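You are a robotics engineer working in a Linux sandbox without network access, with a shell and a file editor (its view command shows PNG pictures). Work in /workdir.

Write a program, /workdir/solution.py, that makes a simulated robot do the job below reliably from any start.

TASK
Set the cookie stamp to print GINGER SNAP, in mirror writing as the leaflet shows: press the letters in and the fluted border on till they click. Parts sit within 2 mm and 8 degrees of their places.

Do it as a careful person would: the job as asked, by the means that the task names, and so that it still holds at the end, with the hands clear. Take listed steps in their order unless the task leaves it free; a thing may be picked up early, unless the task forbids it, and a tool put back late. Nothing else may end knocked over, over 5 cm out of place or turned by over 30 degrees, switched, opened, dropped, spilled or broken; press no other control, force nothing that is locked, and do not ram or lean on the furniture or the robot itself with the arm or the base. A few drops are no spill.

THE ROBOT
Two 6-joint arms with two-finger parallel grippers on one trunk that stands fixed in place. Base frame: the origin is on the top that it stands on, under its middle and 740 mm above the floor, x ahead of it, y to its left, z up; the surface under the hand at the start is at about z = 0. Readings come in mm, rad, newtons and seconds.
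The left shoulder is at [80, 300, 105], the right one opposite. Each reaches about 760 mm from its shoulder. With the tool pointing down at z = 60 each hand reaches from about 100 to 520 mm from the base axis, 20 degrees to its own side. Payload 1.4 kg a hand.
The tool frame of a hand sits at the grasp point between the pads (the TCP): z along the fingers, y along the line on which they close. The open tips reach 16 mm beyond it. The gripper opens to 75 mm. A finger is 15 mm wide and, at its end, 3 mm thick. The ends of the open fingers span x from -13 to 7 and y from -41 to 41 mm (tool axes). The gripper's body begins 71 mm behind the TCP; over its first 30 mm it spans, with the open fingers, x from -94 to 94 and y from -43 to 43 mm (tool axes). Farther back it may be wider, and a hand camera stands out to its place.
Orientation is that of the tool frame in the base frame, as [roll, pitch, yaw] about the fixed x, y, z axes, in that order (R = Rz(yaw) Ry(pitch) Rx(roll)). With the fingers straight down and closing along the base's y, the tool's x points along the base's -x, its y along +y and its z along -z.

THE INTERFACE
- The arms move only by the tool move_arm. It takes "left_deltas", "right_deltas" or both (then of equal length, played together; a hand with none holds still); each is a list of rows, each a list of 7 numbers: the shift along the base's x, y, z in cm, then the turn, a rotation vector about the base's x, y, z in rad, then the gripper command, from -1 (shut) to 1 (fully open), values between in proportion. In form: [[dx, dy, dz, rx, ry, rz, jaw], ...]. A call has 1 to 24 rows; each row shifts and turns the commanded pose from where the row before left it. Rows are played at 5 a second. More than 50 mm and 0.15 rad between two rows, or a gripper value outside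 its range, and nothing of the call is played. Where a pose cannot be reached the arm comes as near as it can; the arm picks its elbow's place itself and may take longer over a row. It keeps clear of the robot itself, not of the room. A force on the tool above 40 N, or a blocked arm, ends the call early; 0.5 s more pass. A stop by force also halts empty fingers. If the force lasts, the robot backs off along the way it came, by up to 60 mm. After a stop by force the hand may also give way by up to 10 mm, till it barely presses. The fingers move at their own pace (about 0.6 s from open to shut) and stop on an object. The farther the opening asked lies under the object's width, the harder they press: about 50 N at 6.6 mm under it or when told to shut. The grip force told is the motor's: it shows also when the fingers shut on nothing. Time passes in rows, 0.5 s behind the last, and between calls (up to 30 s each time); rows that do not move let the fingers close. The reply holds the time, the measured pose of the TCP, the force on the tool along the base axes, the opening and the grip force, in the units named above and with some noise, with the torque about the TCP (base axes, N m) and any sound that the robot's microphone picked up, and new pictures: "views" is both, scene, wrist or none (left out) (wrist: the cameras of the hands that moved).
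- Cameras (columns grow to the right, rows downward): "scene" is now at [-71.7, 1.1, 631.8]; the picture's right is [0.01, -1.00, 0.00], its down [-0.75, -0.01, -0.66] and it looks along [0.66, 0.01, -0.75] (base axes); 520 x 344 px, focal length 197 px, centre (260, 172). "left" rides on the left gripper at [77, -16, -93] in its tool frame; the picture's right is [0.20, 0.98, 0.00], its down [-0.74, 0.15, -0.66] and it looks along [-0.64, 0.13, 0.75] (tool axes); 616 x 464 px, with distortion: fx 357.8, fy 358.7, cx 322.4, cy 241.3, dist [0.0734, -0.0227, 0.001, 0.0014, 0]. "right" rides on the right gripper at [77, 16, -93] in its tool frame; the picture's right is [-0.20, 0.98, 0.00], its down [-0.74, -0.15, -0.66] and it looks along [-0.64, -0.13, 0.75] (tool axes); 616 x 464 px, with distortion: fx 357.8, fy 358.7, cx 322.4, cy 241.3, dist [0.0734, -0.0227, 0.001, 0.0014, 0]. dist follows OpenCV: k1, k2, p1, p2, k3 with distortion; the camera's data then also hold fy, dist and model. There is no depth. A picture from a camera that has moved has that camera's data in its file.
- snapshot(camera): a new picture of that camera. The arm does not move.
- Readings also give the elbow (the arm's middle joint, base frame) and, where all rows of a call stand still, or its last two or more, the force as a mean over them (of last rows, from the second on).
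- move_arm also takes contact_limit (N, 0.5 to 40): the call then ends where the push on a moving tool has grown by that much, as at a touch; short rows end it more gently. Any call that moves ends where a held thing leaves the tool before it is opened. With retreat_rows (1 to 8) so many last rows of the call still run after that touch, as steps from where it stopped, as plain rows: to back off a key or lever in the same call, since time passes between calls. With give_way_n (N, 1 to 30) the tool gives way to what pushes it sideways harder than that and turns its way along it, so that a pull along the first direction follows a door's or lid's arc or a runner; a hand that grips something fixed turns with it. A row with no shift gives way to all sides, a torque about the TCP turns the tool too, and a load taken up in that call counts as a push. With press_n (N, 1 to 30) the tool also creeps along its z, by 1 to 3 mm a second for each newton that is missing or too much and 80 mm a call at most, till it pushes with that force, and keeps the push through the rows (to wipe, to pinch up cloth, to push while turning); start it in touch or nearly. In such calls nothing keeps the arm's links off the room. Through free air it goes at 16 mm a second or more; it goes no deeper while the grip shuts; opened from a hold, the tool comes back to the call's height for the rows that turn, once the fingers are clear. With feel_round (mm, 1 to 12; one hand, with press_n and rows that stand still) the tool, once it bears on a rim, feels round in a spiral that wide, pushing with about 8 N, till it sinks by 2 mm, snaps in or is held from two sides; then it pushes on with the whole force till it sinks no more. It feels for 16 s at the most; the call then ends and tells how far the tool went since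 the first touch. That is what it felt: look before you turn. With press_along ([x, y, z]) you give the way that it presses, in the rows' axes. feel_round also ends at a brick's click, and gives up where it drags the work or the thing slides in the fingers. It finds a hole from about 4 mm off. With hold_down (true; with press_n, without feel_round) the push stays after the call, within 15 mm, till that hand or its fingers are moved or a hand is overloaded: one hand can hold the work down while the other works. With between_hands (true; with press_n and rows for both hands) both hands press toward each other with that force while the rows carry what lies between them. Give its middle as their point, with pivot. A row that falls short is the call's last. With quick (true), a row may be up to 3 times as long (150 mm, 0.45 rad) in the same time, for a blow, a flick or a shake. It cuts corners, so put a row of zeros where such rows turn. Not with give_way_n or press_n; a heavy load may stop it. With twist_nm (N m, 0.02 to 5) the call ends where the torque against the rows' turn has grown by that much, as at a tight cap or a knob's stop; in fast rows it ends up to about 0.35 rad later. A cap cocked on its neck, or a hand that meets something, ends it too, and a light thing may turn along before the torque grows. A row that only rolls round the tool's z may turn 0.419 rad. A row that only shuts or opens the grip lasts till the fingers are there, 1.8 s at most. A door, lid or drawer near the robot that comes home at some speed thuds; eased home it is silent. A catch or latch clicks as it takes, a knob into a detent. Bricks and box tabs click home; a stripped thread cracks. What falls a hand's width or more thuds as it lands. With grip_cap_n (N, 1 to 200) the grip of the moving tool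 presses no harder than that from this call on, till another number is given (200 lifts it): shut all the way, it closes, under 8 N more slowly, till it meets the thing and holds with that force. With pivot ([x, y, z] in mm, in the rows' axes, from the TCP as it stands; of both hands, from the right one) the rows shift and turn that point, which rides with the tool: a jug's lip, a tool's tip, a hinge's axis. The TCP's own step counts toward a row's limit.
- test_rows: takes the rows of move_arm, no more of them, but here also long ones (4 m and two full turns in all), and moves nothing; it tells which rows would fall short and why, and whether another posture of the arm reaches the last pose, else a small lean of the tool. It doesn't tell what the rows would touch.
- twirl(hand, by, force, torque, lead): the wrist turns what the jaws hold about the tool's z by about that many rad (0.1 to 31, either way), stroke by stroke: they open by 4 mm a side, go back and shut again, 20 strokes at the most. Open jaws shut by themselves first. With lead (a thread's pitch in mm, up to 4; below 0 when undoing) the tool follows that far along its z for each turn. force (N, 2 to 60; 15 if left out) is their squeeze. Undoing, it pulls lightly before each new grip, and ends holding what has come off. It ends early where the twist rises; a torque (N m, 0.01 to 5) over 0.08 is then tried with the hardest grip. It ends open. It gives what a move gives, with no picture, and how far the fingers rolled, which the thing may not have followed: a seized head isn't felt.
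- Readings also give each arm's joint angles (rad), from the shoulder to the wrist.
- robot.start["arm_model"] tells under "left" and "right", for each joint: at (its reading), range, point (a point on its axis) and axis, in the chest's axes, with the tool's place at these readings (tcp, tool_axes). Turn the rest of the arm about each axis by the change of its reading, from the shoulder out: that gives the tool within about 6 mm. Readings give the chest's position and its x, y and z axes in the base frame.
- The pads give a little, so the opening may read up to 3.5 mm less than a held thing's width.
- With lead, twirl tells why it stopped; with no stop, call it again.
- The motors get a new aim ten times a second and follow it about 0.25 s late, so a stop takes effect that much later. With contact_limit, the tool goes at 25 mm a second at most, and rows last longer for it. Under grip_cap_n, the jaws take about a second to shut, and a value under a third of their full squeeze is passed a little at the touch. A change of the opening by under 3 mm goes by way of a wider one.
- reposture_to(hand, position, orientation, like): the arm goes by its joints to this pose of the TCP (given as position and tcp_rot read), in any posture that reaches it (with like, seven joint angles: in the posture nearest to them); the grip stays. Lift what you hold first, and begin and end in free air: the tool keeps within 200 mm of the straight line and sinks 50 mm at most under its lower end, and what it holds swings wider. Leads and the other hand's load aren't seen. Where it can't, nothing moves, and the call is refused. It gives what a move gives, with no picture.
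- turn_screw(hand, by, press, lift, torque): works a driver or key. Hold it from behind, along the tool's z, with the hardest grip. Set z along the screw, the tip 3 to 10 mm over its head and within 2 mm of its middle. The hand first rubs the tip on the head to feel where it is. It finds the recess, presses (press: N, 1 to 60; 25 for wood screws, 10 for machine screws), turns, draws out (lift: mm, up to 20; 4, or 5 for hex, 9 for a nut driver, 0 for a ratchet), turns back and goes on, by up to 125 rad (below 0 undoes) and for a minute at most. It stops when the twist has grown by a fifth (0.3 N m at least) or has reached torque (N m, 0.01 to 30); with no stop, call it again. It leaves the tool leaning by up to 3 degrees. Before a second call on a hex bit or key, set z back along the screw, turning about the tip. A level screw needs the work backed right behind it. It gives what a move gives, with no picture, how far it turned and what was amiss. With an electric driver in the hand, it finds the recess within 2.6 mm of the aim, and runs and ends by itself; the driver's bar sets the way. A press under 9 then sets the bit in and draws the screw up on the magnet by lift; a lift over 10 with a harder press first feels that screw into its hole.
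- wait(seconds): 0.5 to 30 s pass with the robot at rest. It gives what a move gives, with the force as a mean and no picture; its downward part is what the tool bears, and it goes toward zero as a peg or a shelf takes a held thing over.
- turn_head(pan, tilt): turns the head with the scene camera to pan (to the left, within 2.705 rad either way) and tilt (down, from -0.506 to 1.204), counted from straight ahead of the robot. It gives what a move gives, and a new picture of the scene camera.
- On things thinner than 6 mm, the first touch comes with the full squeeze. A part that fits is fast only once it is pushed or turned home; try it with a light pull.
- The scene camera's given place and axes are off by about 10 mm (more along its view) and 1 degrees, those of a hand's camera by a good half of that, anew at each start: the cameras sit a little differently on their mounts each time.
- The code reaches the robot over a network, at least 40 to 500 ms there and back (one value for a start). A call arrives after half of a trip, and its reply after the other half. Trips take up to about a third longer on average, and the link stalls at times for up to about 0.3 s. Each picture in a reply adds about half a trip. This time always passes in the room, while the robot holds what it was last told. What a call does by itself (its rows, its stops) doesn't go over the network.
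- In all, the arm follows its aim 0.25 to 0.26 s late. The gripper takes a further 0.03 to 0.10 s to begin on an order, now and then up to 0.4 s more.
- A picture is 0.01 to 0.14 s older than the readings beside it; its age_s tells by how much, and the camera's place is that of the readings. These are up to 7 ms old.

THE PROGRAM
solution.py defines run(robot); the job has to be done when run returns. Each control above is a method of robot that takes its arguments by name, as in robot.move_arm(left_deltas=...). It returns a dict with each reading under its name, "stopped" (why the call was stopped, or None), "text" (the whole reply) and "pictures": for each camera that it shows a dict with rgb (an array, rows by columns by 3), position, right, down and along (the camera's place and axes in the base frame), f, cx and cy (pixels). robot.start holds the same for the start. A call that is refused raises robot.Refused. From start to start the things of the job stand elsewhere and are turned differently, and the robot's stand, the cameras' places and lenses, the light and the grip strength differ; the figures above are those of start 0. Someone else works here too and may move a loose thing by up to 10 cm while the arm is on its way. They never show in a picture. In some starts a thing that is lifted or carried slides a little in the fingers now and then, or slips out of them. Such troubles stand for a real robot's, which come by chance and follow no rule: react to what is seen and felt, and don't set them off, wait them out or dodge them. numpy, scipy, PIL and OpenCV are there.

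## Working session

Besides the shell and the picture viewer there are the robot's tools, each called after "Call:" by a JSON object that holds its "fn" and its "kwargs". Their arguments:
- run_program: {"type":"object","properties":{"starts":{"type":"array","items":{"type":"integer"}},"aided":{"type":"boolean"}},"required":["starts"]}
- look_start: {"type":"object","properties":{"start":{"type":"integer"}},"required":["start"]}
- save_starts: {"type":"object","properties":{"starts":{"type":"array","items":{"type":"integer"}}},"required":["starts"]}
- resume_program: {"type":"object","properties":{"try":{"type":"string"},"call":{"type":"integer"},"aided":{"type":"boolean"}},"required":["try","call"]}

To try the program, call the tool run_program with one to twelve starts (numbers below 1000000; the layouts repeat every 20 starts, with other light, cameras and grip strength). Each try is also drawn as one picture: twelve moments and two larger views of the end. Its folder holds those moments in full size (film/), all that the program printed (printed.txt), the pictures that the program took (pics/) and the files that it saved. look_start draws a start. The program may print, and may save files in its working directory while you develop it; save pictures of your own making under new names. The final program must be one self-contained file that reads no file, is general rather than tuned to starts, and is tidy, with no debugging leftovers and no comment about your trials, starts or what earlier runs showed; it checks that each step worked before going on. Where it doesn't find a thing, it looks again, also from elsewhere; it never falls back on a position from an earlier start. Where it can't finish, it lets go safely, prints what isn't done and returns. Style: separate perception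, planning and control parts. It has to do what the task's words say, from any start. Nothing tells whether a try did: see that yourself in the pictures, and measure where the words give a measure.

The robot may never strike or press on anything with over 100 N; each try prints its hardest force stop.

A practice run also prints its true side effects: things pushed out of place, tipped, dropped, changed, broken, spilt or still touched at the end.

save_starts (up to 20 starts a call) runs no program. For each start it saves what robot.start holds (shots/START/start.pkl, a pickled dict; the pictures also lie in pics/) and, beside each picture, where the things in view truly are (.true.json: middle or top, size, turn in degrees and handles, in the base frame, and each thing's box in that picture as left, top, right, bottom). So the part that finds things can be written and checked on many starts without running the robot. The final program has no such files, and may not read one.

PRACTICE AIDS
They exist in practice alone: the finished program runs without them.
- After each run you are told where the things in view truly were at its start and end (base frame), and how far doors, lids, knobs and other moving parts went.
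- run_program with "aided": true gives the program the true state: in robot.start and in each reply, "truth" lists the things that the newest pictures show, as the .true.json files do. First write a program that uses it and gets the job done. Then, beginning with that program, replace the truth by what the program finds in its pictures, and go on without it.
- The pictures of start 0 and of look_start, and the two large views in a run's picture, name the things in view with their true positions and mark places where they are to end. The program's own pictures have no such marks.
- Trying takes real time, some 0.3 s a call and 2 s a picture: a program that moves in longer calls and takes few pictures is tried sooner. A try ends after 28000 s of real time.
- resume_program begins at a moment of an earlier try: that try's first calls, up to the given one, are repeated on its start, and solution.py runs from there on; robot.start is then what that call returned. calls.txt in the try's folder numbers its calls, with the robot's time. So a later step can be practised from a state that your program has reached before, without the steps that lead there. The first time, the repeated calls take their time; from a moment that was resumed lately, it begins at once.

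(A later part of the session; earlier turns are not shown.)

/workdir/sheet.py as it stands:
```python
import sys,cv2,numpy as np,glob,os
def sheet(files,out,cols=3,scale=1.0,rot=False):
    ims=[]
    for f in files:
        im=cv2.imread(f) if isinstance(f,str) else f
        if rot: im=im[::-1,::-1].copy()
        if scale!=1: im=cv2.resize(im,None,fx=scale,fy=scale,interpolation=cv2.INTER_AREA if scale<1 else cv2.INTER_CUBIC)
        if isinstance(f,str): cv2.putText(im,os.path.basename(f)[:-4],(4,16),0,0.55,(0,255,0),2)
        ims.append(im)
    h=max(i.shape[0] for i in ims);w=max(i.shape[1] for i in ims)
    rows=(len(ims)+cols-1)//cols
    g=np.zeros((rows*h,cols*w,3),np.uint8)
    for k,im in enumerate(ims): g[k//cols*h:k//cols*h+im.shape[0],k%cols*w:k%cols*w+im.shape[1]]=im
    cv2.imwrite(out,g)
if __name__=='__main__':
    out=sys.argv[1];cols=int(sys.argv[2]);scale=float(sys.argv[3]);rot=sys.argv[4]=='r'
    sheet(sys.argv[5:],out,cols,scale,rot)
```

View /workdir/tmp/a.png

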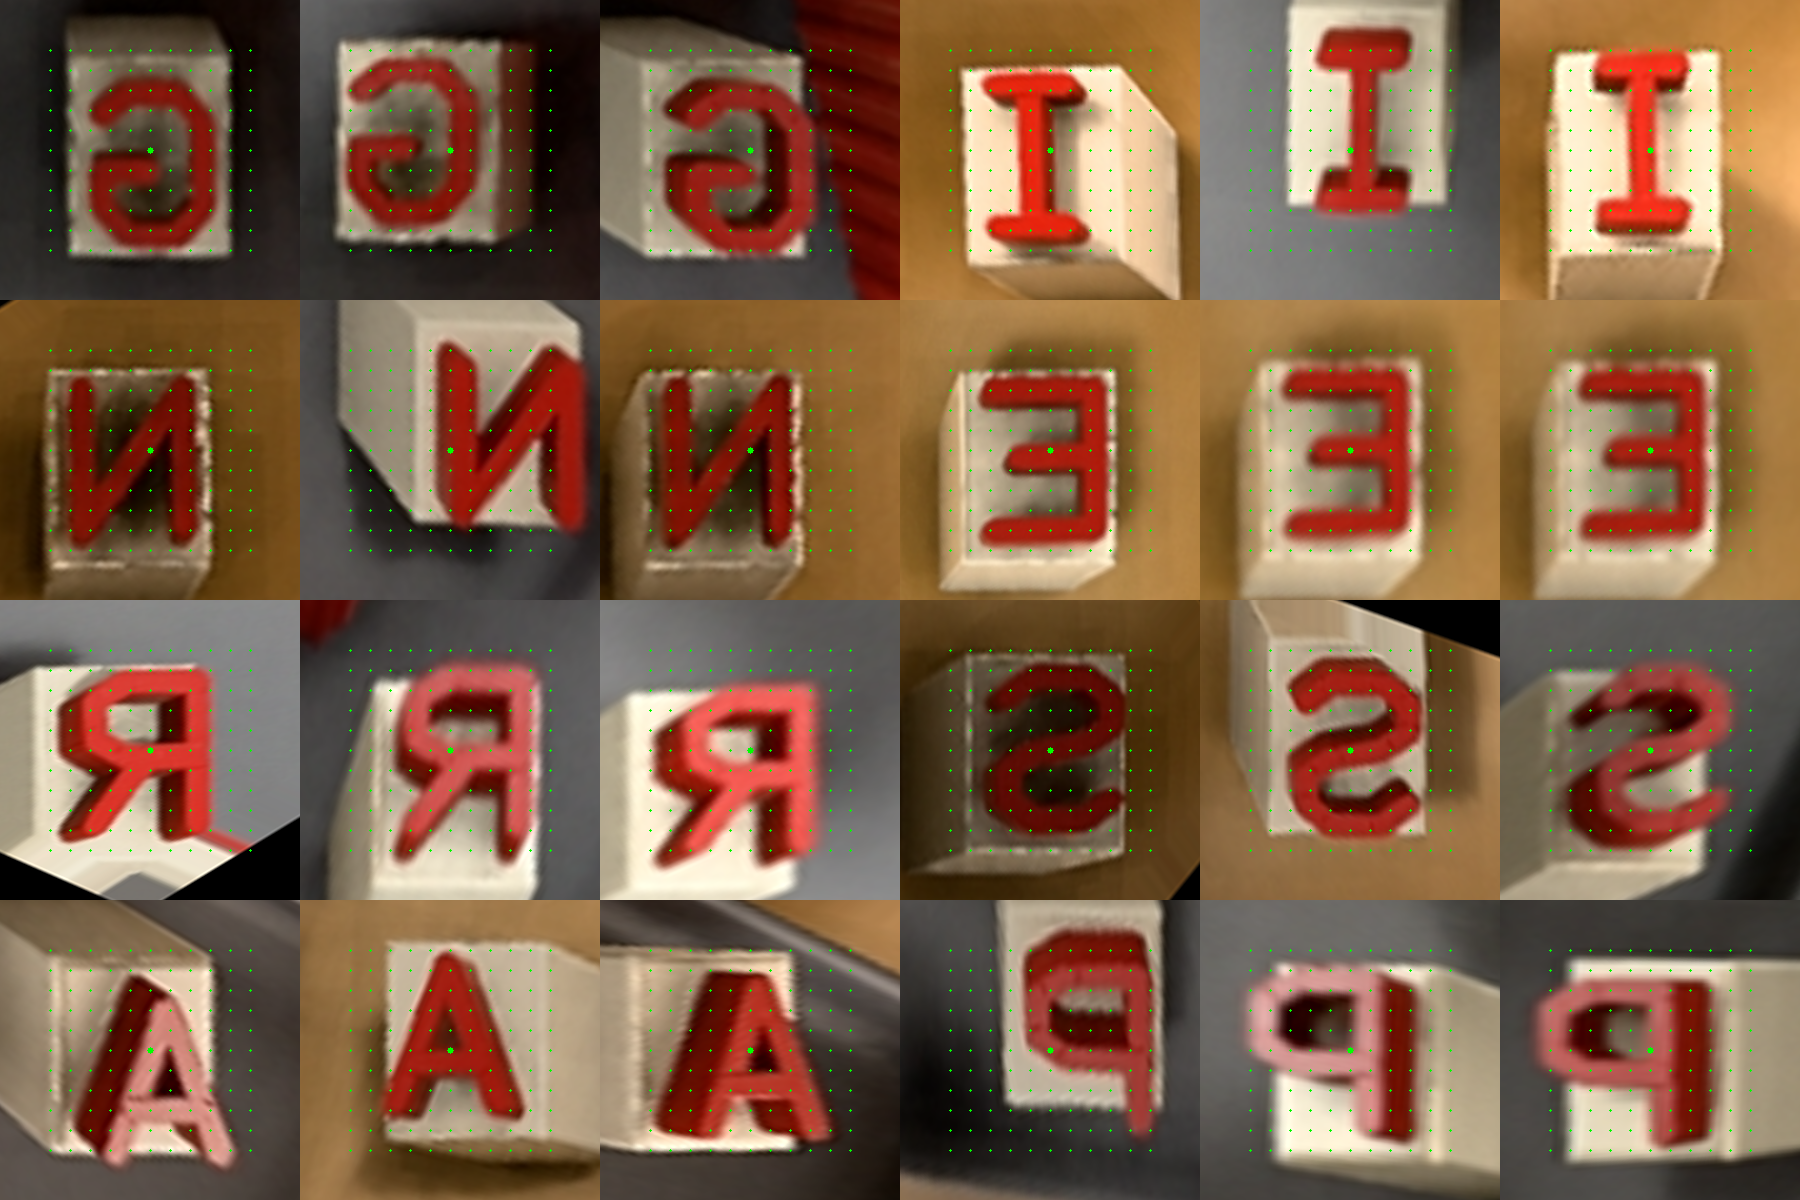

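```bash
cd /workdir; ls -la; ls runs; wc -l *.py; cat kin.py dev_base.py | head -400
```

```text
total 104
drwxr-xr-x  7 agent agent 4096 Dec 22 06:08 .
drwxr-xr-x 22 root  root  4096 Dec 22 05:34 ..
-rw-r--r--  1 agent agent 2730 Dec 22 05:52 ba0.py
-rw-r--r--  1 agent agent 6776 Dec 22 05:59 dev_base.py
-rw-r--r--  1 agent agent  708 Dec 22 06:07 em0.py
-rw-r--r--  1 agent agent 1824 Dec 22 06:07 em1.py
-rw-r--r--  1 agent agent 5320 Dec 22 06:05 fing.py
-rw-r--r--  1 agent agent 2402 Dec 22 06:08 gl0.py
-rw-r--r--  1 agent agent 3496 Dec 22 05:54 kin.py
drwxr-xr-x  2 agent agent 4096 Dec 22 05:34 pics
drwxr-xr-x  8 agent agent 4096 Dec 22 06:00 runs
-rw-r--r--  1 agent agent  872 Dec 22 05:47 sheet.py
drwxr-xr-x 36 agent agent 4096 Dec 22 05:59 shots
-rw-r--r--  1 agent agent 8486 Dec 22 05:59 solution.py
-rw-r--r--  1 agent agent 5344 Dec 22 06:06 st0.py
drwxr-xr-x  3 agent agent 4096 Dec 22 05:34 start0
-rw-r--r--  1 agent agent  867 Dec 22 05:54 t1.py
-rw-r--r--  1 agent agent  582 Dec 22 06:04 t2.py
drwxr-xr-x  2 agent agent 4096 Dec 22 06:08 tmp
-rw-r--r--  1 agent agent 2043 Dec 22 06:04 vis0.py
-rw-r--r--  1 agent agent  610 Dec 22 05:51 zoom.py
002_start1
003_start1
004_start1
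006_start1
006_start14
006_start8
   31 ba0.py
  127 dev_base.py
   10 em0.py
   26 em1.py
   84 fing.py
   40 gl0.py
   67 kin.py
   17 sheet.py
  156 solution.py
   82 st0.py
   22 t1.py
   12 t2.py
   35 vis0.py
   11 zoom.py
  720 total
import numpy as np
from scipy.spatial.transform import Rotation as Rot
def rpy(a): return Rot.from_euler('xyz', a).as_matrix()
def rotv(w):
    w=np.asarray(w,float); t=np.sqrt(w@w)
    K=np.array([[0,-w[2],w[1]],[w[2],0,-w[0]],[-w[1],w[0],0]])
    if t<1e-9: return np.eye(3)+K
    return np.eye(3)+np.sin(t)/t*K+(1-np.cos(t))/t**2*K@K
def logR(R): return Rot.from_matrix(R).as_rotvec()
def Rz(d): return rotv([0,0,np.radians(d)])
def Ry(d): return rotv([0,np.radians(d),0])
def Rx(d): return rotv([np.radians(d),0,0])
DOWN = np.diag([-1., 1, -1])
J=[0,1,3,4,5,6]
class Kin:
    def __init__(s,start,h):
        m=start['arm_model'][h]; c=np.array(start['chest position'])
        s.at=np.array(m['at'])[J]; s.rng=np.array(m['range'])[J]
        s.pt=np.array(m['point'])[J]+c; s.ax=np.array(m['axis'])[J]; s.ax/=np.linalg.norm(s.ax,axis=1)[:,None]
        s.tcp=np.array(m['tcp'])+c; u,_,v=np.linalg.svd(np.array(m['tool_axes']).T); s.R0=u@v
    def fk(s,q,jac=False):
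        R=np.eye(3);t=np.zeros(3);P=[];A=[]
        for i in range(6):
            P.append(R@s.pt[i]+t);A.append(R@s.ax[i])
            Ri=rotv(s.ax[i]*(q[i]-s.at[i])); t=t+R@(s.pt[i]-Ri@s.pt[i]); R=R@Ri
        p=R@s.tcp+t
        if not jac: return p,R@s.R0
        P=np.array(P);A=np.array(A)
        return p,R@s.R0,np.vstack([np.cross(A,p-P).T,A.T]),P
    def ik(s,p,R,q0=None):
        q=np.array(s.at if q0 is None else q0,float)
        for _ in range(40):
            pc,Rc,Jm,_P=s.fk(q,True)
            e=np.r_[p-pc,200*logR(R@Rc.T)]; Jm[3:]*=200
            if np.abs(e).max()<.01: break
            d=np.linalg.solve(Jm.T@Jm+25*np.eye(6),Jm.T@e); q+=d*min(1,.4/np.abs(d).max())
        margin=np.minimum(q-s.rng[:,0],s.rng[:,1]-q)
        return q,(margin.min() if np.abs(e).max()<.5 else -9)

class Geo(Kin):
    """closed-form inverse kinematics"""
    def __init__(s,start,h):
        super().__init__(start,h)
        A,P=s.ax,s.pt
        t=np.linalg.lstsq(np.c_[A[4],-A[5]],P[5]-P[4],rcond=None)[0]; W=P[4]+t[0]*A[4]
        s.wrist=s.R0.T@(W-s.tcp); s.base=P[0][:2]; s.z0=P[1][2]
        n=A[1]; flat=lambda v:v-(v@n)*n
        s.r0=np.linalg.norm(flat(P[1]-P[0])[:2]); s.L=[np.linalg.norm(flat(b-a)) for a,b in ((P[1],P[2]),(P[2],P[3]),(P[3],W))]
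        g=s.angles(s.tcp[None],s.R0[None])[0]
        p,R=zip(*[s.fk(s.at+.01*np.eye(6)[i]) for i in range(6)])
        s.sign=np.sign(np.diag(s.angles(np.array(p),np.array(R))-g)); s.zero=s.at-s.sign*g
    def angles(s,p,R):
        W=p+R@s.wrist; d=W[:,:2]-s.base; az=np.arctan2(d[:,1],d[:,0]); r=np.hypot(*d.T)-s.r0
        c,sn=np.cos(az),np.sin(az); z=R[:,:,2]; x=R[:,:,0]
        zr,zn=z[:,0]*c+z[:,1]*sn,-z[:,0]*sn+z[:,1]*c
        pitch=np.arctan2(zr,-z[:,2]); side=np.arcsin(np.clip(zn,-1,1))
        a=np.c_[np.cos(pitch)*c,np.cos(pitch)*sn,np.sin(pitch)]
        roll=np.arctan2(np.einsum('ij,ij->i',np.cross(-a,x),z),np.einsum('ij,ij->i',-a,x))
        u=r-s.L[2]*np.sin(pitch); v=W[:,2]-s.z0+s.L[2]*np.cos(pitch); D=np.hypot(u,v)
        with np.errstate(invalid='ignore'):
            bend=np.arccos((D*D-s.L[0]**2-s.L[1]**2)/(2*s.L[0]*s.L[1]))
        up=np.arctan2(v,u)+np.arctan2(s.L[1]*np.sin(bend),s.L[0]+s.L[1]*np.cos(bend))
        return np.c_[az,up,bend,pitch-(up-bend),side,roll]
    def iks(s,p,R):
        q=s.zero+s.sign*s.angles(np.asarray(p,float).reshape(-1,3),np.asarray(R).reshape(-1,3,3))
        m=np.minimum(q-s.rng[:,0],s.rng[:,1]-q); m[:,2]=np.minimum(m[:,2],q[:,2]-.35)
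        return q,np.nan_to_num(m.min(1),nan=-9)
import numpy as np
from scipy.spatial.transform import Rotation as Rot
def rpy(a): return Rot.from_euler('xyz', a).as_matrix()
def rotv(w):
    w=np.asarray(w,float); t=np.sqrt(w@w)
    K=np.array([[0,-w[2],w[1]],[w[2],0,-w[0]],[-w[1],w[0],0]])
    if t<1e-9: return np.eye(3)+K
    return np.eye(3)+np.sin(t)/t*K+(1-np.cos(t))/t**2*K@K
def logR(R): return Rot.from_matrix(R).as_rotvec()
def Rz(d): return rotv([0,0,np.radians(d)])
def Ry(d): return rotv([0,np.radians(d),0])
def Rx(d): return rotv([np.radians(d),0,0])
DOWN = np.diag([-1., 1, -1])
J=[0,1,3,4,5,6]
class Kin:
    def __init__(s,start,h):
        m=start['arm_model'][h]; c=np.array(start['chest position'])
        s.at=np.array(m['at'])[J]; s.rng=np.array(m['range'])[J]
        s.pt=np.array(m['point'])[J]+c; s.ax=np.array(m['axis'])[J]; s.ax/=np.linalg.norm(s.ax,axis=1)[:,None]
        s.tcp=np.array(m['tcp'])+c; u,_,v=np.linalg.svd(np.array(m['tool_axes']).T); s.R0=u@v
    def fk(s,q,jac=False):
        R=np.eye(3);t=np.zeros(3);P=[];A=[]
        for i in range(6):
            P.append(R@s.pt[i]+t);A.append(R@s.ax[i])
            Ri=rotv(s.ax[i]*(q[i]-s.at[i])); t=t+R@(s.pt[i]-Ri@s.pt[i]); R=R@Ri
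        p=R@s.tcp+t
        if not jac: return p,R@s.R0
        P=np.array(P);A=np.array(A)
        return p,R@s.R0,np.vstack([np.cross(A,p-P).T,A.T]),P
    def ik(s,p,R,q0=None):
        q=np.array(s.at if q0 is None else q0,float)
        for _ in range(40):
            pc,Rc,Jm,_P=s.fk(q,True)
            e=np.r_[p-pc,200*logR(R@Rc.T)]; Jm[3:]*=200
            if np.abs(e).max()<.01: break
            d=np.linalg.solve(Jm.T@Jm+25*np.eye(6),Jm.T@e); q+=d*min(1,.4/np.abs(d).max())
        margin=np.minimum(q-s.rng[:,0],s.rng[:,1]-q)
        return q,(margin.min() if np.abs(e).max()<.5 else -9)

class Geo(Kin):
    """closed-form inverse kinematics"""
    def __init__(s,start,h):
        super().__init__(start,h)
        A,P=s.ax,s.pt
        t=np.linalg.lstsq(np.c_[A[4],-A[5]],P[5]-P[4],rcond=None)[0]; W=P[4]+t[0]*A[4]
        s.wrist=s.R0.T@(W-s.tcp); s.base=P[0][:2]; s.z0=P[1][2]
        n=A[1]; flat=lambda v:v-(v@n)*n
        s.r0=np.linalg.norm(flat(P[1]-P[0])[:2]); s.L=[np.linalg.norm(flat(b-a)) for a,b in ((P[1],P[2]),(P[2],P[3]),(P[3],W))]
        g=s.angles(s.tcp[None],s.R0[None])[0]
        p,R=zip(*[s.fk(s.at+.01*np.eye(6)[i]) for i in range(6)])
        s.sign=np.sign(np.diag(s.angles(np.array(p),np.array(R))-g)); s.zero=s.at-s.sign*g
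    def angles(s,p,R):
        W=p+R@s.wrist; d=W[:,:2]-s.base; az=np.arctan2(d[:,1],d[:,0]); r=np.hypot(*d.T)-s.r0
        c,sn=np.cos(az),np.sin(az); z=R[:,:,2]; x=R[:,:,0]
        zr,zn=z[:,0]*c+z[:,1]*sn,-z[:,0]*sn+z[:,1]*c
        pitch=np.arctan2(zr,-z[:,2]); side=np.arcsin(np.clip(zn,-1,1))
        a=np.c_[np.cos(pitch)*c,np.cos(pitch)*sn,np.sin(pitch)]
        roll=np.arctan2(np.einsum('ij,ij->i',np.cross(-a,x),z),np.einsum('ij,ij->i',-a,x))
        u=r-s.L[2]*np.sin(pitch); v=W[:,2]-s.z0+s.L[2]*np.cos(pitch); D=np.hypot(u,v)
        with np.errstate(invalid='ignore'):
            bend=np.arccos((D*D-s.L[0]**2-s.L[1]**2)/(2*s.L[0]*s.L[1]))
        up=np.arctan2(v,u)+np.arctan2(s.L[1]*np.sin(bend),s.L[0]+s.L[1]*np.cos(bend))
        return np.c_[az,up,bend,pitch-(up-bend),side,roll]
    def iks(s,p,R):
        q=s.zero+s.sign*s.angles(np.asarray(p,float).reshape(-1,3),np.asarray(R).reshape(-1,3,3))
        m=np.minimum(q-s.rng[:,0],s.rng[:,1]-q); m[:,2]=np.minimum(m[:,2],q[:,2]-.35)
        return q,np.nan_to_num(m.min(1),nan=-9)
import pickle, time, cv2
CAM = {'left': np.array([77, -16, -93.]), 'right': np.array([77, 16, -93.])}
def camR(h):
    s = 1 if h == 'left' else -1
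    u,_,v = np.linalg.svd(np.array([[.20*s,.98,0],[-.74,.15*s,-.66],[-.64,.13*s,.75]]).T); return u@v
LOG = []
T0 = time.time()
HULL = np.array([[-3,41,16],[-3,-41,16],[94,43,-71],[94,-43,-71],[-94,43,-71],[-94,-43,-71],[100,0,-110],[-94,0,-101.]])
class Arm:
    def __init__(s, robot, h):
        s.r, s.h = robot, h; s.k = Geo(robot.start, h); s.o = robot.start; s.jaw = 1
    @property
    def p(s): return np.array(s.o[s.h + '_position'])
    @property
    def R(s): return rpy(s.o[s.h + '_tcp_rot'])
    @property
    def q(s): return s.k.iks(s.p, s.R)[0][0]
    def rows(s, rows, views='none', tag='', **kw):
        t = time.time()
        while rows:
            k = dict(kw)
            if len(rows) <= 24 and views != 'none': k['views'] = views
            o = s.r.move_arm(**{s.h + '_deltas': [[float(x) for x in r] for r in rows[:24]]}, **k); rows = rows[24:]
        s.o = o
        extra = {k: v for k, v in o.items() if not (k.startswith('left_') or k.startswith('right_') or k in ('text','pictures','truth','clock','chest position','chest axes','head pan, tilt','stopped') or 'allow a turn' in k)}
        print(len(LOG), tag, s.h, s.p, 'F', o[s.h + '_contact_force'], 'w', o[s.h+'_grip_width'], 't', o['clock'], 'real %.1f' % (time.time()-t), o['stopped'], extra)
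        LOG.append((s.h, tag, o))
        return o
    def goq(s, q, views='none', tag=''):
        q0 = s.q; n = 1
        while True:
            P = [s.k.fk(q0 + (q - q0) * i / n) for i in range(n + 1)]
            rows = [list((b[0] - a[0]) / 10) + list(logR(b[1] @ a[1].T)) + [s.jaw] for a, b in zip(P, P[1:])]
            if all(np.linalg.norm(r[:3]) < 4.8 and np.linalg.norm(r[3:6]) < .145 for r in rows): break
            n += 1
        low = min((p + HULL @ R.T)[:, 2].min() for p, R in P)
        return s.rows(rows + [[0] * 6 + [s.jaw]], views, tag + ' low %.0f' % low)
    def go(s, p, R, views='none', tag=''):
        q, m = s.k.iks(p, R)
        if m[0] < .02: print('unreachable', p, m, tag); return None
        return s.goq(q[0], views, tag)
    def views(s, target, dist, v=170, floor=70, leaf=None):
        g = np.array([(a, b, c) for a in range(-180, 180, 15) for b in range(-50, 51, 10) for c in range(-50, 51, 10)], float)
        R = Rot.from_euler('ZYX', g, degrees=True).as_matrix() @ DOWN
        ray = np.array([0, (v - 241) / 358, 1]); ray = R @ (camR(s.h) @ ray / np.linalg.norm(ray))
        p = np.array(target) - dist * ray - R @ CAM[s.h]
        q, m = s.k.iks(p, R)
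        H = p[:, None] + np.einsum('nij,kj->nki', R, HULL)
        ok = (m > .06) & (H[:, :, 2].min(1) > floor)
        if leaf is not None: ok &= ((H[:, :, 0] - .3 * H[:, :, 2] < leaf[0] - 125) | (np.abs(H[:, :, 1] - leaf[1]) > 270)).all(1)
        return q[ok], np.degrees(np.arccos(-ray[ok, 2])), R[ok]
    def grip(s, mm, views='none', **kw):
        s.jaw = mm / 37.5 - 1
        return s.rows([[0] * 6 + [s.jaw]] * 3, views, 'grip %g' % mm, **kw)
def things(o):
    T = {}
    for t in o['truth']:
        n = t['name'].replace('letter ', '').replace(' block', '').replace('cookie ', '')
        T[n + '2' if n in T else n] = t
    return T
```

```bash
cd /workdir; cat vis0.py fing.py st0.py
```

```text
from kin import *
import cv2, json, pickle, glob
def camR(h):
    s = 1 if h == 'left' else -1
    u,_,v = np.linalg.svd(np.array([[.205*s,.978,0],[-.737,.154*s,-.659],[-.644,.135*s,.753]]).T); return u@v
def camP(h): return np.array([77.3,-16.1 if h=='left' else 16.1,-93.6])
def T(R=np.eye(3),p=(0,0,0)):
    M=np.eye(4); M[:3,:3]=R; M[:3,3]=p; return M
inv=np.linalg.inv
def ap(M,X): return np.asarray(X,float)@M[:3,:3].T+M[:3,3]
def twist(x): return T(rotv(x[3:]),x[:3])
class View:
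    def __init__(s,pic):
        s.K=np.array([[pic['f'],0,pic['cx']],[0,pic.get('fy',pic['f']),pic['cy']],[0,0,1.]])
        rgb=np.asarray(pic['rgb'],np.float32); h,w=rgb.shape[:2]
        mx,my=cv2.initUndistortRectifyMap(s.K,np.array(pic.get('dist',np.zeros(5)),float),None,s.K,(w,h),cv2.CV_32FC1)
        s.rgb=np.clip(cv2.remap(rgb,mx,my,cv2.INTER_CUBIC,borderMode=cv2.BORDER_REPLICATE),0,255)
        s.valid=(mx>1)&(mx<w-2)&(my>1)&(my<h-2)
        u,_,v=np.linalg.svd(np.array([pic['right'],pic['down'],pic['along']]).T); s.pose=T(u@v,pic['position'])
    def proj(s,X): return X[...,:2]/X[...,2:]*[s.K[0,0],s.K[1,1]]+s.K[:2,2]
    def ok(s,uv,mask=None):
        m=s.valid if mask is None else mask
        i=np.round(uv).astype(int); g=(i[...,0]>=0)&(i[...,0]<m.shape[1])&(i[...,1]>=0)&(i[...,1]<m.shape[0])
        i=np.where(g[...,None],i,0); return g&m[i[...,1],i[...,0]]
    def search(s,F,uv,n,reach,step=.5):
        t=np.arange(-reach-1.5,reach+1.51,step); tan=n[:,::-1]*[1,-1]; P=0
        for k in (-1,0,1):
            g=((uv+k*tan)[:,None]+t[None,:,None]*n[:,None]).astype(np.float32)
            P=P+cv2.remap(F,g[...,0],g[...,1],cv2.INTER_LINEAR,borderMode=cv2.BORDER_REPLICATE)/3
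        G=P[:,:-4]-P[:,4:]; t=t[2:-2]
        W=G*np.exp(-.5*(t/(reach*1.0))**2); i=np.argmax(W[:,1:-1],1)+1; r=np.arange(len(i))
        a,b,c=G[r,i-1],G[r,i],G[r,i+1]; off=np.clip(.5*(a-c)/np.minimum(a-2*b+c,-1e-6),-1,1)
        return t[i]+off*step,b
def loadpic(f):
    c=json.load(open(f[:-4]+'.json')); c['rgb']=cv2.imread(f)[:,:,::-1]; return c
from vis0 import *
from scipy.optimize import least_squares
data=[]
for f in sorted(glob.glob('shots/*/start.pkl')):
    st=pickle.load(open(f,'rb')); s=int(f.split('/')[1])
    for h in ('left','right'): data.append(((s,h),st[h+'_grip_width'],View(st['pictures'][h])))
for s,d in ((1,'004_start1'),(1,'006_start1'),(8,'006_start8'),(14,'006_start14')):
    for h,tag,o in pickle.load(open(f'runs/{d}/log.pkl','rb')):
        if tag.startswith(('grip','parked')) and h in o.get('pictures',{}): data.append(((s,h),o[h+'_grip_width'],View(o['pictures'][h])))
for d in data:
    d[2].F=-np.log(d[2].rgb.mean(2)+15).astype(np.float32); d[2].rgb=d[2].rgb.astype(np.uint8)
keys=sorted(set(d[0] for d in data))
# initial vertices from start 1 left, by triangulating hand-picked pixels at two openings
v=[d for d in data if d[0]==(1,'left')][0][2]; K=v.K; dist=np.array([0.0734,-0.0227,0.001,0.0014,0])
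def tri(px):
    A=[];b=[]
    for (u,w,side) in px:
        r=np.r_[cv2.undistortPoints(np.array([[u]],float),K,dist)[0,0],1]; r=camR('left')@r; r/=np.linalg.norm(r); o=camP('left').copy()
        o[1]-=side*w/2; r=r*[1,side,1]; o=o*[1,side,1]; M=np.eye(3)-np.outer(r,r); A.append(M); b.append(M@o)
    return np.linalg.lstsq(np.vstack(A),np.concatenate(b),rcond=None)[0]
print(tri([((435,205),75,1),((325,187),0,1),((358,192.5),20,1)]),tri([((344,245),0,1),((383,250),20,1),((477,263),75,1)]),tri([((417,228),75,1),((343.5,215),20,1)]),tri([((429,206),75,1),((351,193),20,1)]))
print(tri([((435,205),75,1),((196,165),75,-1)]),tri([((477,263),75,1),((147,215),75,-1)]),tri([((417,228),75,1),((203,192),75,-1)]),tri([((429,206),75,1),((202,167),75,-1)]))
# vertices: tip outer, knee, upper outer | tip inner, far vertex, upper far
V=np.array([[5,2.6,15.],[6,7,-12],[12,25,-50],[5,0,15],[-6,0,16],[-33,1,-22.]])
SEG=[(0,1,1),(1,2,1),(3,4,-1),(4,5,-1)]
def samples(V,w):
    X=[];D=[];S=[];L=[]
    for side in (1,-1):
        for k,(a,b,o) in enumerate(SEG):
            n=[10,14,4,14][k]; t=np.linspace(.12,.88,n)[:,None]
            P=V[a]+(V[b]-V[a])*t; P=(P+[0,w/2,0])*[1,side,1]
            X.append(P); D.append(np.tile((V[b]-V[a])*[1,side,1],(n,1))); S+= [o*side]*n; L+=[k]*n
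    return np.vstack(X),np.vstack(D),np.array(S),np.array(L)
def cam(key,x): return inv(T(camR(key[1]),camP(key[1]))@twist(x))
def geom(v,M,V,w):
    X,D,S,L=samples(V,w); uv=v.proj(ap(M,X)); d=v.proj(ap(M,X+.01*D))-uv; d/=np.linalg.norm(d,axis=1)[:,None]
    return uv,d[:,::-1]*[1,-1]*S[:,None],L
def match(v,M,V,w,reach):
    uv,n,L=geom(v,M,V,w); off,g=v.search(v.F,uv,n,reach); ok=(g>.12)&v.ok(uv)&(uv[:,1]<400)
    if w<45: ok&=L<2
    return uv+n*off[:,None],ok
def resid(v,M,V,w,m):
    uv,n,L=geom(v,M,V,w); return ((m[0]-uv)*n).sum(1)[m[1]]
X={}
for key in keys:
    _,w,v=[d for d in data if d[0]==key][0]; best=[]
    for dz in (-12,0,12):
      uv,n,L=geom(v,cam(key,np.r_[0,0,dz,0,0,0]),V,w)
      du,dv=[a.ravel() for a in np.mgrid[-60:61:3,-60:61:3]]
      f=lambda p:cv2.remap(v.F,(p[None,:,0]+du[:,None]).astype(np.float32),(p[None,:,1]+dv[:,None]).astype(np.float32),cv2.INTER_LINEAR,borderMode=cv2.BORDER_REPLICATE)
      sc=np.clip(f(uv-5*n)-f(uv+5*n),-.5,.5).mean(1); i=sc.argmax(); best.append((sc[i],dz,du[i],dv[i]))
    sc,dz,a,b=max(best); X[key]=np.array([-a/3,-b/3,dz,0,0,0.])
def fitcam(key,reach,prior=1):
    D=[d for d in data if d[0]==key]; m=[match(v,cam(key,X[key]),V,w,reach) for _,w,v in D]
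    f=lambda x:np.concatenate([resid(v,cam(key,x),V,w,mm) for (_,w,v),mm in zip(D,m)]+[x/[8,8,8,.04,.04,.04]*prior])
    X[key]=least_squares(f,X[key],loss='soft_l1',f_scale=max(.3,reach/6),x_scale=[1,1,1,.01,.01,.01],max_nfev=15).x
for it,reach in enumerate((14,10,8,6,4,3,2,2)):
    for key in keys: fitcam(key,reach,reach/6)
    m=[match(v,cam(k,X[k]),V,w,reach) for k,w,v in data]
    def f(z):
        VV=z[:18].reshape(6,3); xs=z[18:].reshape(-1,6)
        return np.concatenate([resid(v,cam(k,xs[keys.index(k)]),VV,w,mm) for (k,w,v),mm in zip(data,m)]+[(xs/[8,8,8,.04,.04,.04]*.3).ravel(),[VV[2,2]+50,VV[5,2]+22]])
    from scipy.sparse import lil_matrix
    n=sum(mm[1].sum() for mm in m); sp=lil_matrix((n+6*len(keys)+2,18+6*len(keys))); r=0; sp[:,:18]=1
    for (k,w,v),mm in zip(data,m):
        j=18+6*keys.index(k); sp[r:r+mm[1].sum(),j:j+6]=1; r+=mm[1].sum()
    for j in range(6*len(keys)): sp[n+j,18+j]=1
    z=np.r_[V.ravel(),np.concatenate([X[k] for k in keys])]
    from scipy.optimize._numdiff import approx_derivative
    for _ in range(4):
        r=f(z); Jm=approx_derivative(f,z,method='2-point',abs_step=1e-5,sparsity=sp).toarray(); wt=np.ones(len(r)); wt[:n]=1/(1+(r[:n]/max(.4,reach/4))**2)
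        z=z-np.linalg.solve(Jm.T@(Jm*wt[:,None])+1e-3*np.eye(len(z)),Jm.T@(wt*r))
    V=z[:18].reshape(6,3); X={k:z[18+6*i:24+6*i] for i,k in enumerate(keys)}
    print(reach,np.median(np.abs(r[:n])),np.round(V,2).tolist())
A=np.array([np.r_[X[k][:3],np.degrees(X[k][3:])] for k in keys]); print(np.round(A.mean(0),2),np.round(A.std(0),2))
for k,a in list(zip(keys,A))[:24]: print(k,np.round(a,1))
pickle.dump((V,X),open('tmp/fing.pkl','wb'))
from sheet import sheet
ims=[]
for k,w,v in data[:3]+data[-9:-6]:
    im=v.rgb[:,:,::-1].copy(); uv,n,L=geom(v,cam(k,X[k]),V,w)
    for p in uv: cv2.circle(im,tuple(int(x) for x in np.round(p)),1,(0,255,0),-1)
    ims.append(im)
sheet(ims,'tmp/a.png',3)
from vis0 import *
from scipy.optimize import least_squares
V,FX=pickle.load(open('tmp/fing.pkl','rb'))
G0=np.array([34.7,65.7,12,17,21,19,20.])
def line(a,b,out,step=2.5,trim=1.5):
    a,b=np.array(a,float),np.array(b,float); L=np.linalg.norm(b-a); n=max(1,int(round(L/step))) if step>0 else int(-step)
    t=(trim+(L-2*trim)*(np.arange(n)+.5)/n)/L
    return np.c_[a+(b-a)*t[:,None],np.tile((b-a)/L,(n,1)),np.tile(out,(n,1))]
def stamp_edges(eye,g,eye0=None):
    ax,by,th,w,l,row,p=g; E=[];kind=[]; e=eye if eye0 is None else eye0
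    for n,h,t,k,cnt in (((1,0,0),ax,(0,by,0),34.7,40),((-1,0,0),ax,(0,by,0),34.7,40),((0,1,0),by,(ax,0,0),65.7,22),((0,-1,0),by,(ax,0,0),65.7,22)):
        n=np.array(n,float); seen=e@n>k; c=n*h-[0,0,th*seen]
        E.append(line(c-t,c+t,n+[0,0,-1 if seen else 1],-cnt)); kind+=[1 if seen else 0]*len(E[-1])
    for x,cnt in ((row,6),(-row,4)):
        for i in range(cnt):
            c=np.array([x,(i-(cnt-1)/2)*p,0]); c0=np.array([np.sign(x)*19,(i-(cnt-1)/2)*20,0])
            for n,h,t,k in (((1,0,0),l/2,(0,w/2,0),10.5),((-1,0,0),l/2,(0,w/2,0),10.5),((0,1,0),w/2,(l/2,0,0),8.5),((0,-1,0),w/2,(l/2,0,0),8.5)):
                n=np.array(n,float)
                if (e-c0)@n>k-3: E.append(line(c+n*h-t,c+n*h+t,-n,-6)); kind+=[2]*len(E[-1])
    return np.vstack(E),np.array(kind)
def geom(v,M,E):
    uv=v.proj(ap(M,E[:,:3])); d=v.proj(ap(M,E[:,:3]+.01*E[:,3:6]))-uv; n=d[:,::-1]*[1,-1]/np.linalg.norm(d,axis=1)[:,None]
    o=v.proj(ap(M,E[:,:3]+.01*E[:,6:9]))-uv
    return uv,n*np.sign((n*o).sum(1))[:,None]
def fingermask(v,mount,w):
    m=np.zeros(v.valid.shape,np.uint8)
    for side in (1,-1):
        for idx in ([V[0],V[1],V[3],V[4],V[5],[6,0,-22]],[V[1],V[2],V[5],[6,0,-14],[-75,3,-64],[9,3,-66],[9,34,-66]]):
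            P=(np.array(idx)+[0,w/2,0])*[1,side,1]
            cv2.fillConvexPoly(m,cv2.convexHull(np.round(v.proj(ap(inv(mount),P))).astype(np.int32)),1)
    return cv2.dilate(m,np.ones((9,9),np.uint8))>0
def match(v,M,g,reach,free,sock):
    E,kind=stamp_edges(inv(M)[:3,3],g); uv,n=geom(v,M,E)
    off=np.zeros(len(uv));ok=v.ok(uv,free)
    for sel,F in ((kind<2,v.blue),(kind==2,v.lum)):
        o,s=v.search(F,uv[sel],n[sel],reach); off[sel]=o; ok[sel]&=s>8
    if not sock: ok&=kind<2
    return uv+n*off[:,None],ok&v.ok(uv+n*off[:,None],free),inv(M)[:3,3],kind
def resid(v,M,g,m):
    E,kind=stamp_edges(None,g,m[2]); uv,n=geom(v,M,E); return ((m[0]-uv)*n).sum(1)[m[1]]
def coarse(v,cam,centre,free):
    s=2.;N=150; A=np.array([[s,0,centre[0]-s*N],[0,s,centre[1]-s*N],[0,0,34],[0,0,1]]); H=v.K@inv(cam)[:3]@A
    b=np.where(v.blue/(v.lum+20)>.15,1.,-1.)*free
    top=cv2.warpPerspective(b.astype(np.float32),H,(2*N,2*N),flags=cv2.WARP_INVERSE_MAP|cv2.INTER_LINEAR)
    k=np.zeros((91,61),np.float32)-.5; k[12:79,13:48]=1
    r=cv2.filter2D(top,-1,k); j,i=np.unravel_index(r.argmax(),r.shape)
    return T(np.eye(3),(A@[i,j,1])[:3])
OBS=[]
for s,d in ((1,'004_start1'),(1,'006_start1'),(8,'006_start8'),(14,'006_start14')):
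    for h,tag,o in pickle.load(open(f'runs/{d}/log.pkl','rb')):
        if tag.startswith('st') and h in o.get('pictures',{}):
            tr=[t for t in o['truth'] if 'stamp block' in t['name']]
            if not tr: continue
            v=View(o['pictures'][h]); v.blue=v.rgb[...,2]-v.rgb[...,0]; v.lum=v.rgb.mean(2); v.rgb=v.rgb.astype(np.uint8)
            mount=T(camR(h),camP(h))@twist(FX[(s,h)]); tool=T(rpy(o[h+'_tcp_rot']),o[h+'_position'])
            free=v.valid&~fingermask(v,mount,o[h+'_grip_width'])
            M=inv(tool@mount)@coarse(v,tool@mount,tr[0]['centre'],free)
            for reach in (25,15,10,6,4,3,2,2):
                m=match(v,M,G0,reach,free,reach<5)
                x=least_squares(lambda x:np.r_[resid(v,M@twist(x),G0,m),x/[10,10,10,.05,.05,.05]*reach/4],np.zeros(6),loss='cauchy',f_scale=max(.4,reach/5),x_scale=[1,1,1,.01,.01,.01],max_nfev=8).x; M=M@twist(x)
            r=resid(v,M,G0,m)
            OBS.append(dict(s=s,h=h,v=v,M=M,m=m,tool=tool,mount=mount,tr=tr[0],q=np.array(o[h+'_joint angles'])[J],good=(np.abs(r)<1).sum(),free=free,d=d))
print([o['good'] for o in OBS])
OBS=[o for o in OBS if o['good']>90]
g=G0.copy()
for it in range(4):
    H=np.zeros((7,7));b=np.zeros(7)
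    for o in OBS:
        o['m']=m=match(o['v'],o['M'],g,2,o['free'],True); f=lambda z:resid(o['v'],o['M']@twist(z[7:]),z[:7],m); z=np.r_[g,np.zeros(6)]; r=f(z)
        Jm=np.array([(f(z+1e-4*e)-r)/1e-4 for e in np.eye(13)]).T; w=1/(1+(r/.4)**2); A=Jm.T@(Jm*w[:,None]); c=Jm.T@(w*r); o['A'],o['c']=A,c; Ai=inv(A[7:,7:])
        H+=A[:7,:7]-A[:7,7:]@Ai@A[7:,:7]; b+=c[:7]-A[:7,7:]@Ai@c[7:]
    H[6,6]+=1e9; dg=-np.linalg.solve(H,b); g+=dg
    for o in OBS: o['M']=o['M']@twist(-np.linalg.solve(o['A'][7:,7:],o['c'][7:]+o['A'][7:,:7]@dg))
    print(np.round(g,2),np.median(np.abs(np.concatenate([resid(o['v'],o['M'],g,o['m']) for o in OBS]))))
from sheet import sheet
ims=[]
for o in OBS[2::12][:6]:
    im=cv2.resize(o['v'].rgb[:,:,::-1],None,fx=1.5,fy=1.5); E,k=stamp_edges(None,g,o['m'][2]); uv,n=geom(o['v'],o['M'],E)
    for p,ok in zip(uv,o['m'][1]): cv2.circle(im,tuple(int(x) for x in np.round((p+.5)*1.5-.5)),1,(0,255,0) if ok else (0,0,255),-1)
    ims.append(im[60:560,150:800])
sheet(ims,'tmp/a.png',3)
pickle.dump([{k:o[k] for k in ('s','h','M','tool','mount','tr','q','good','d')} for o in OBS],open('tmp/stobs.pkl','wb'))
```

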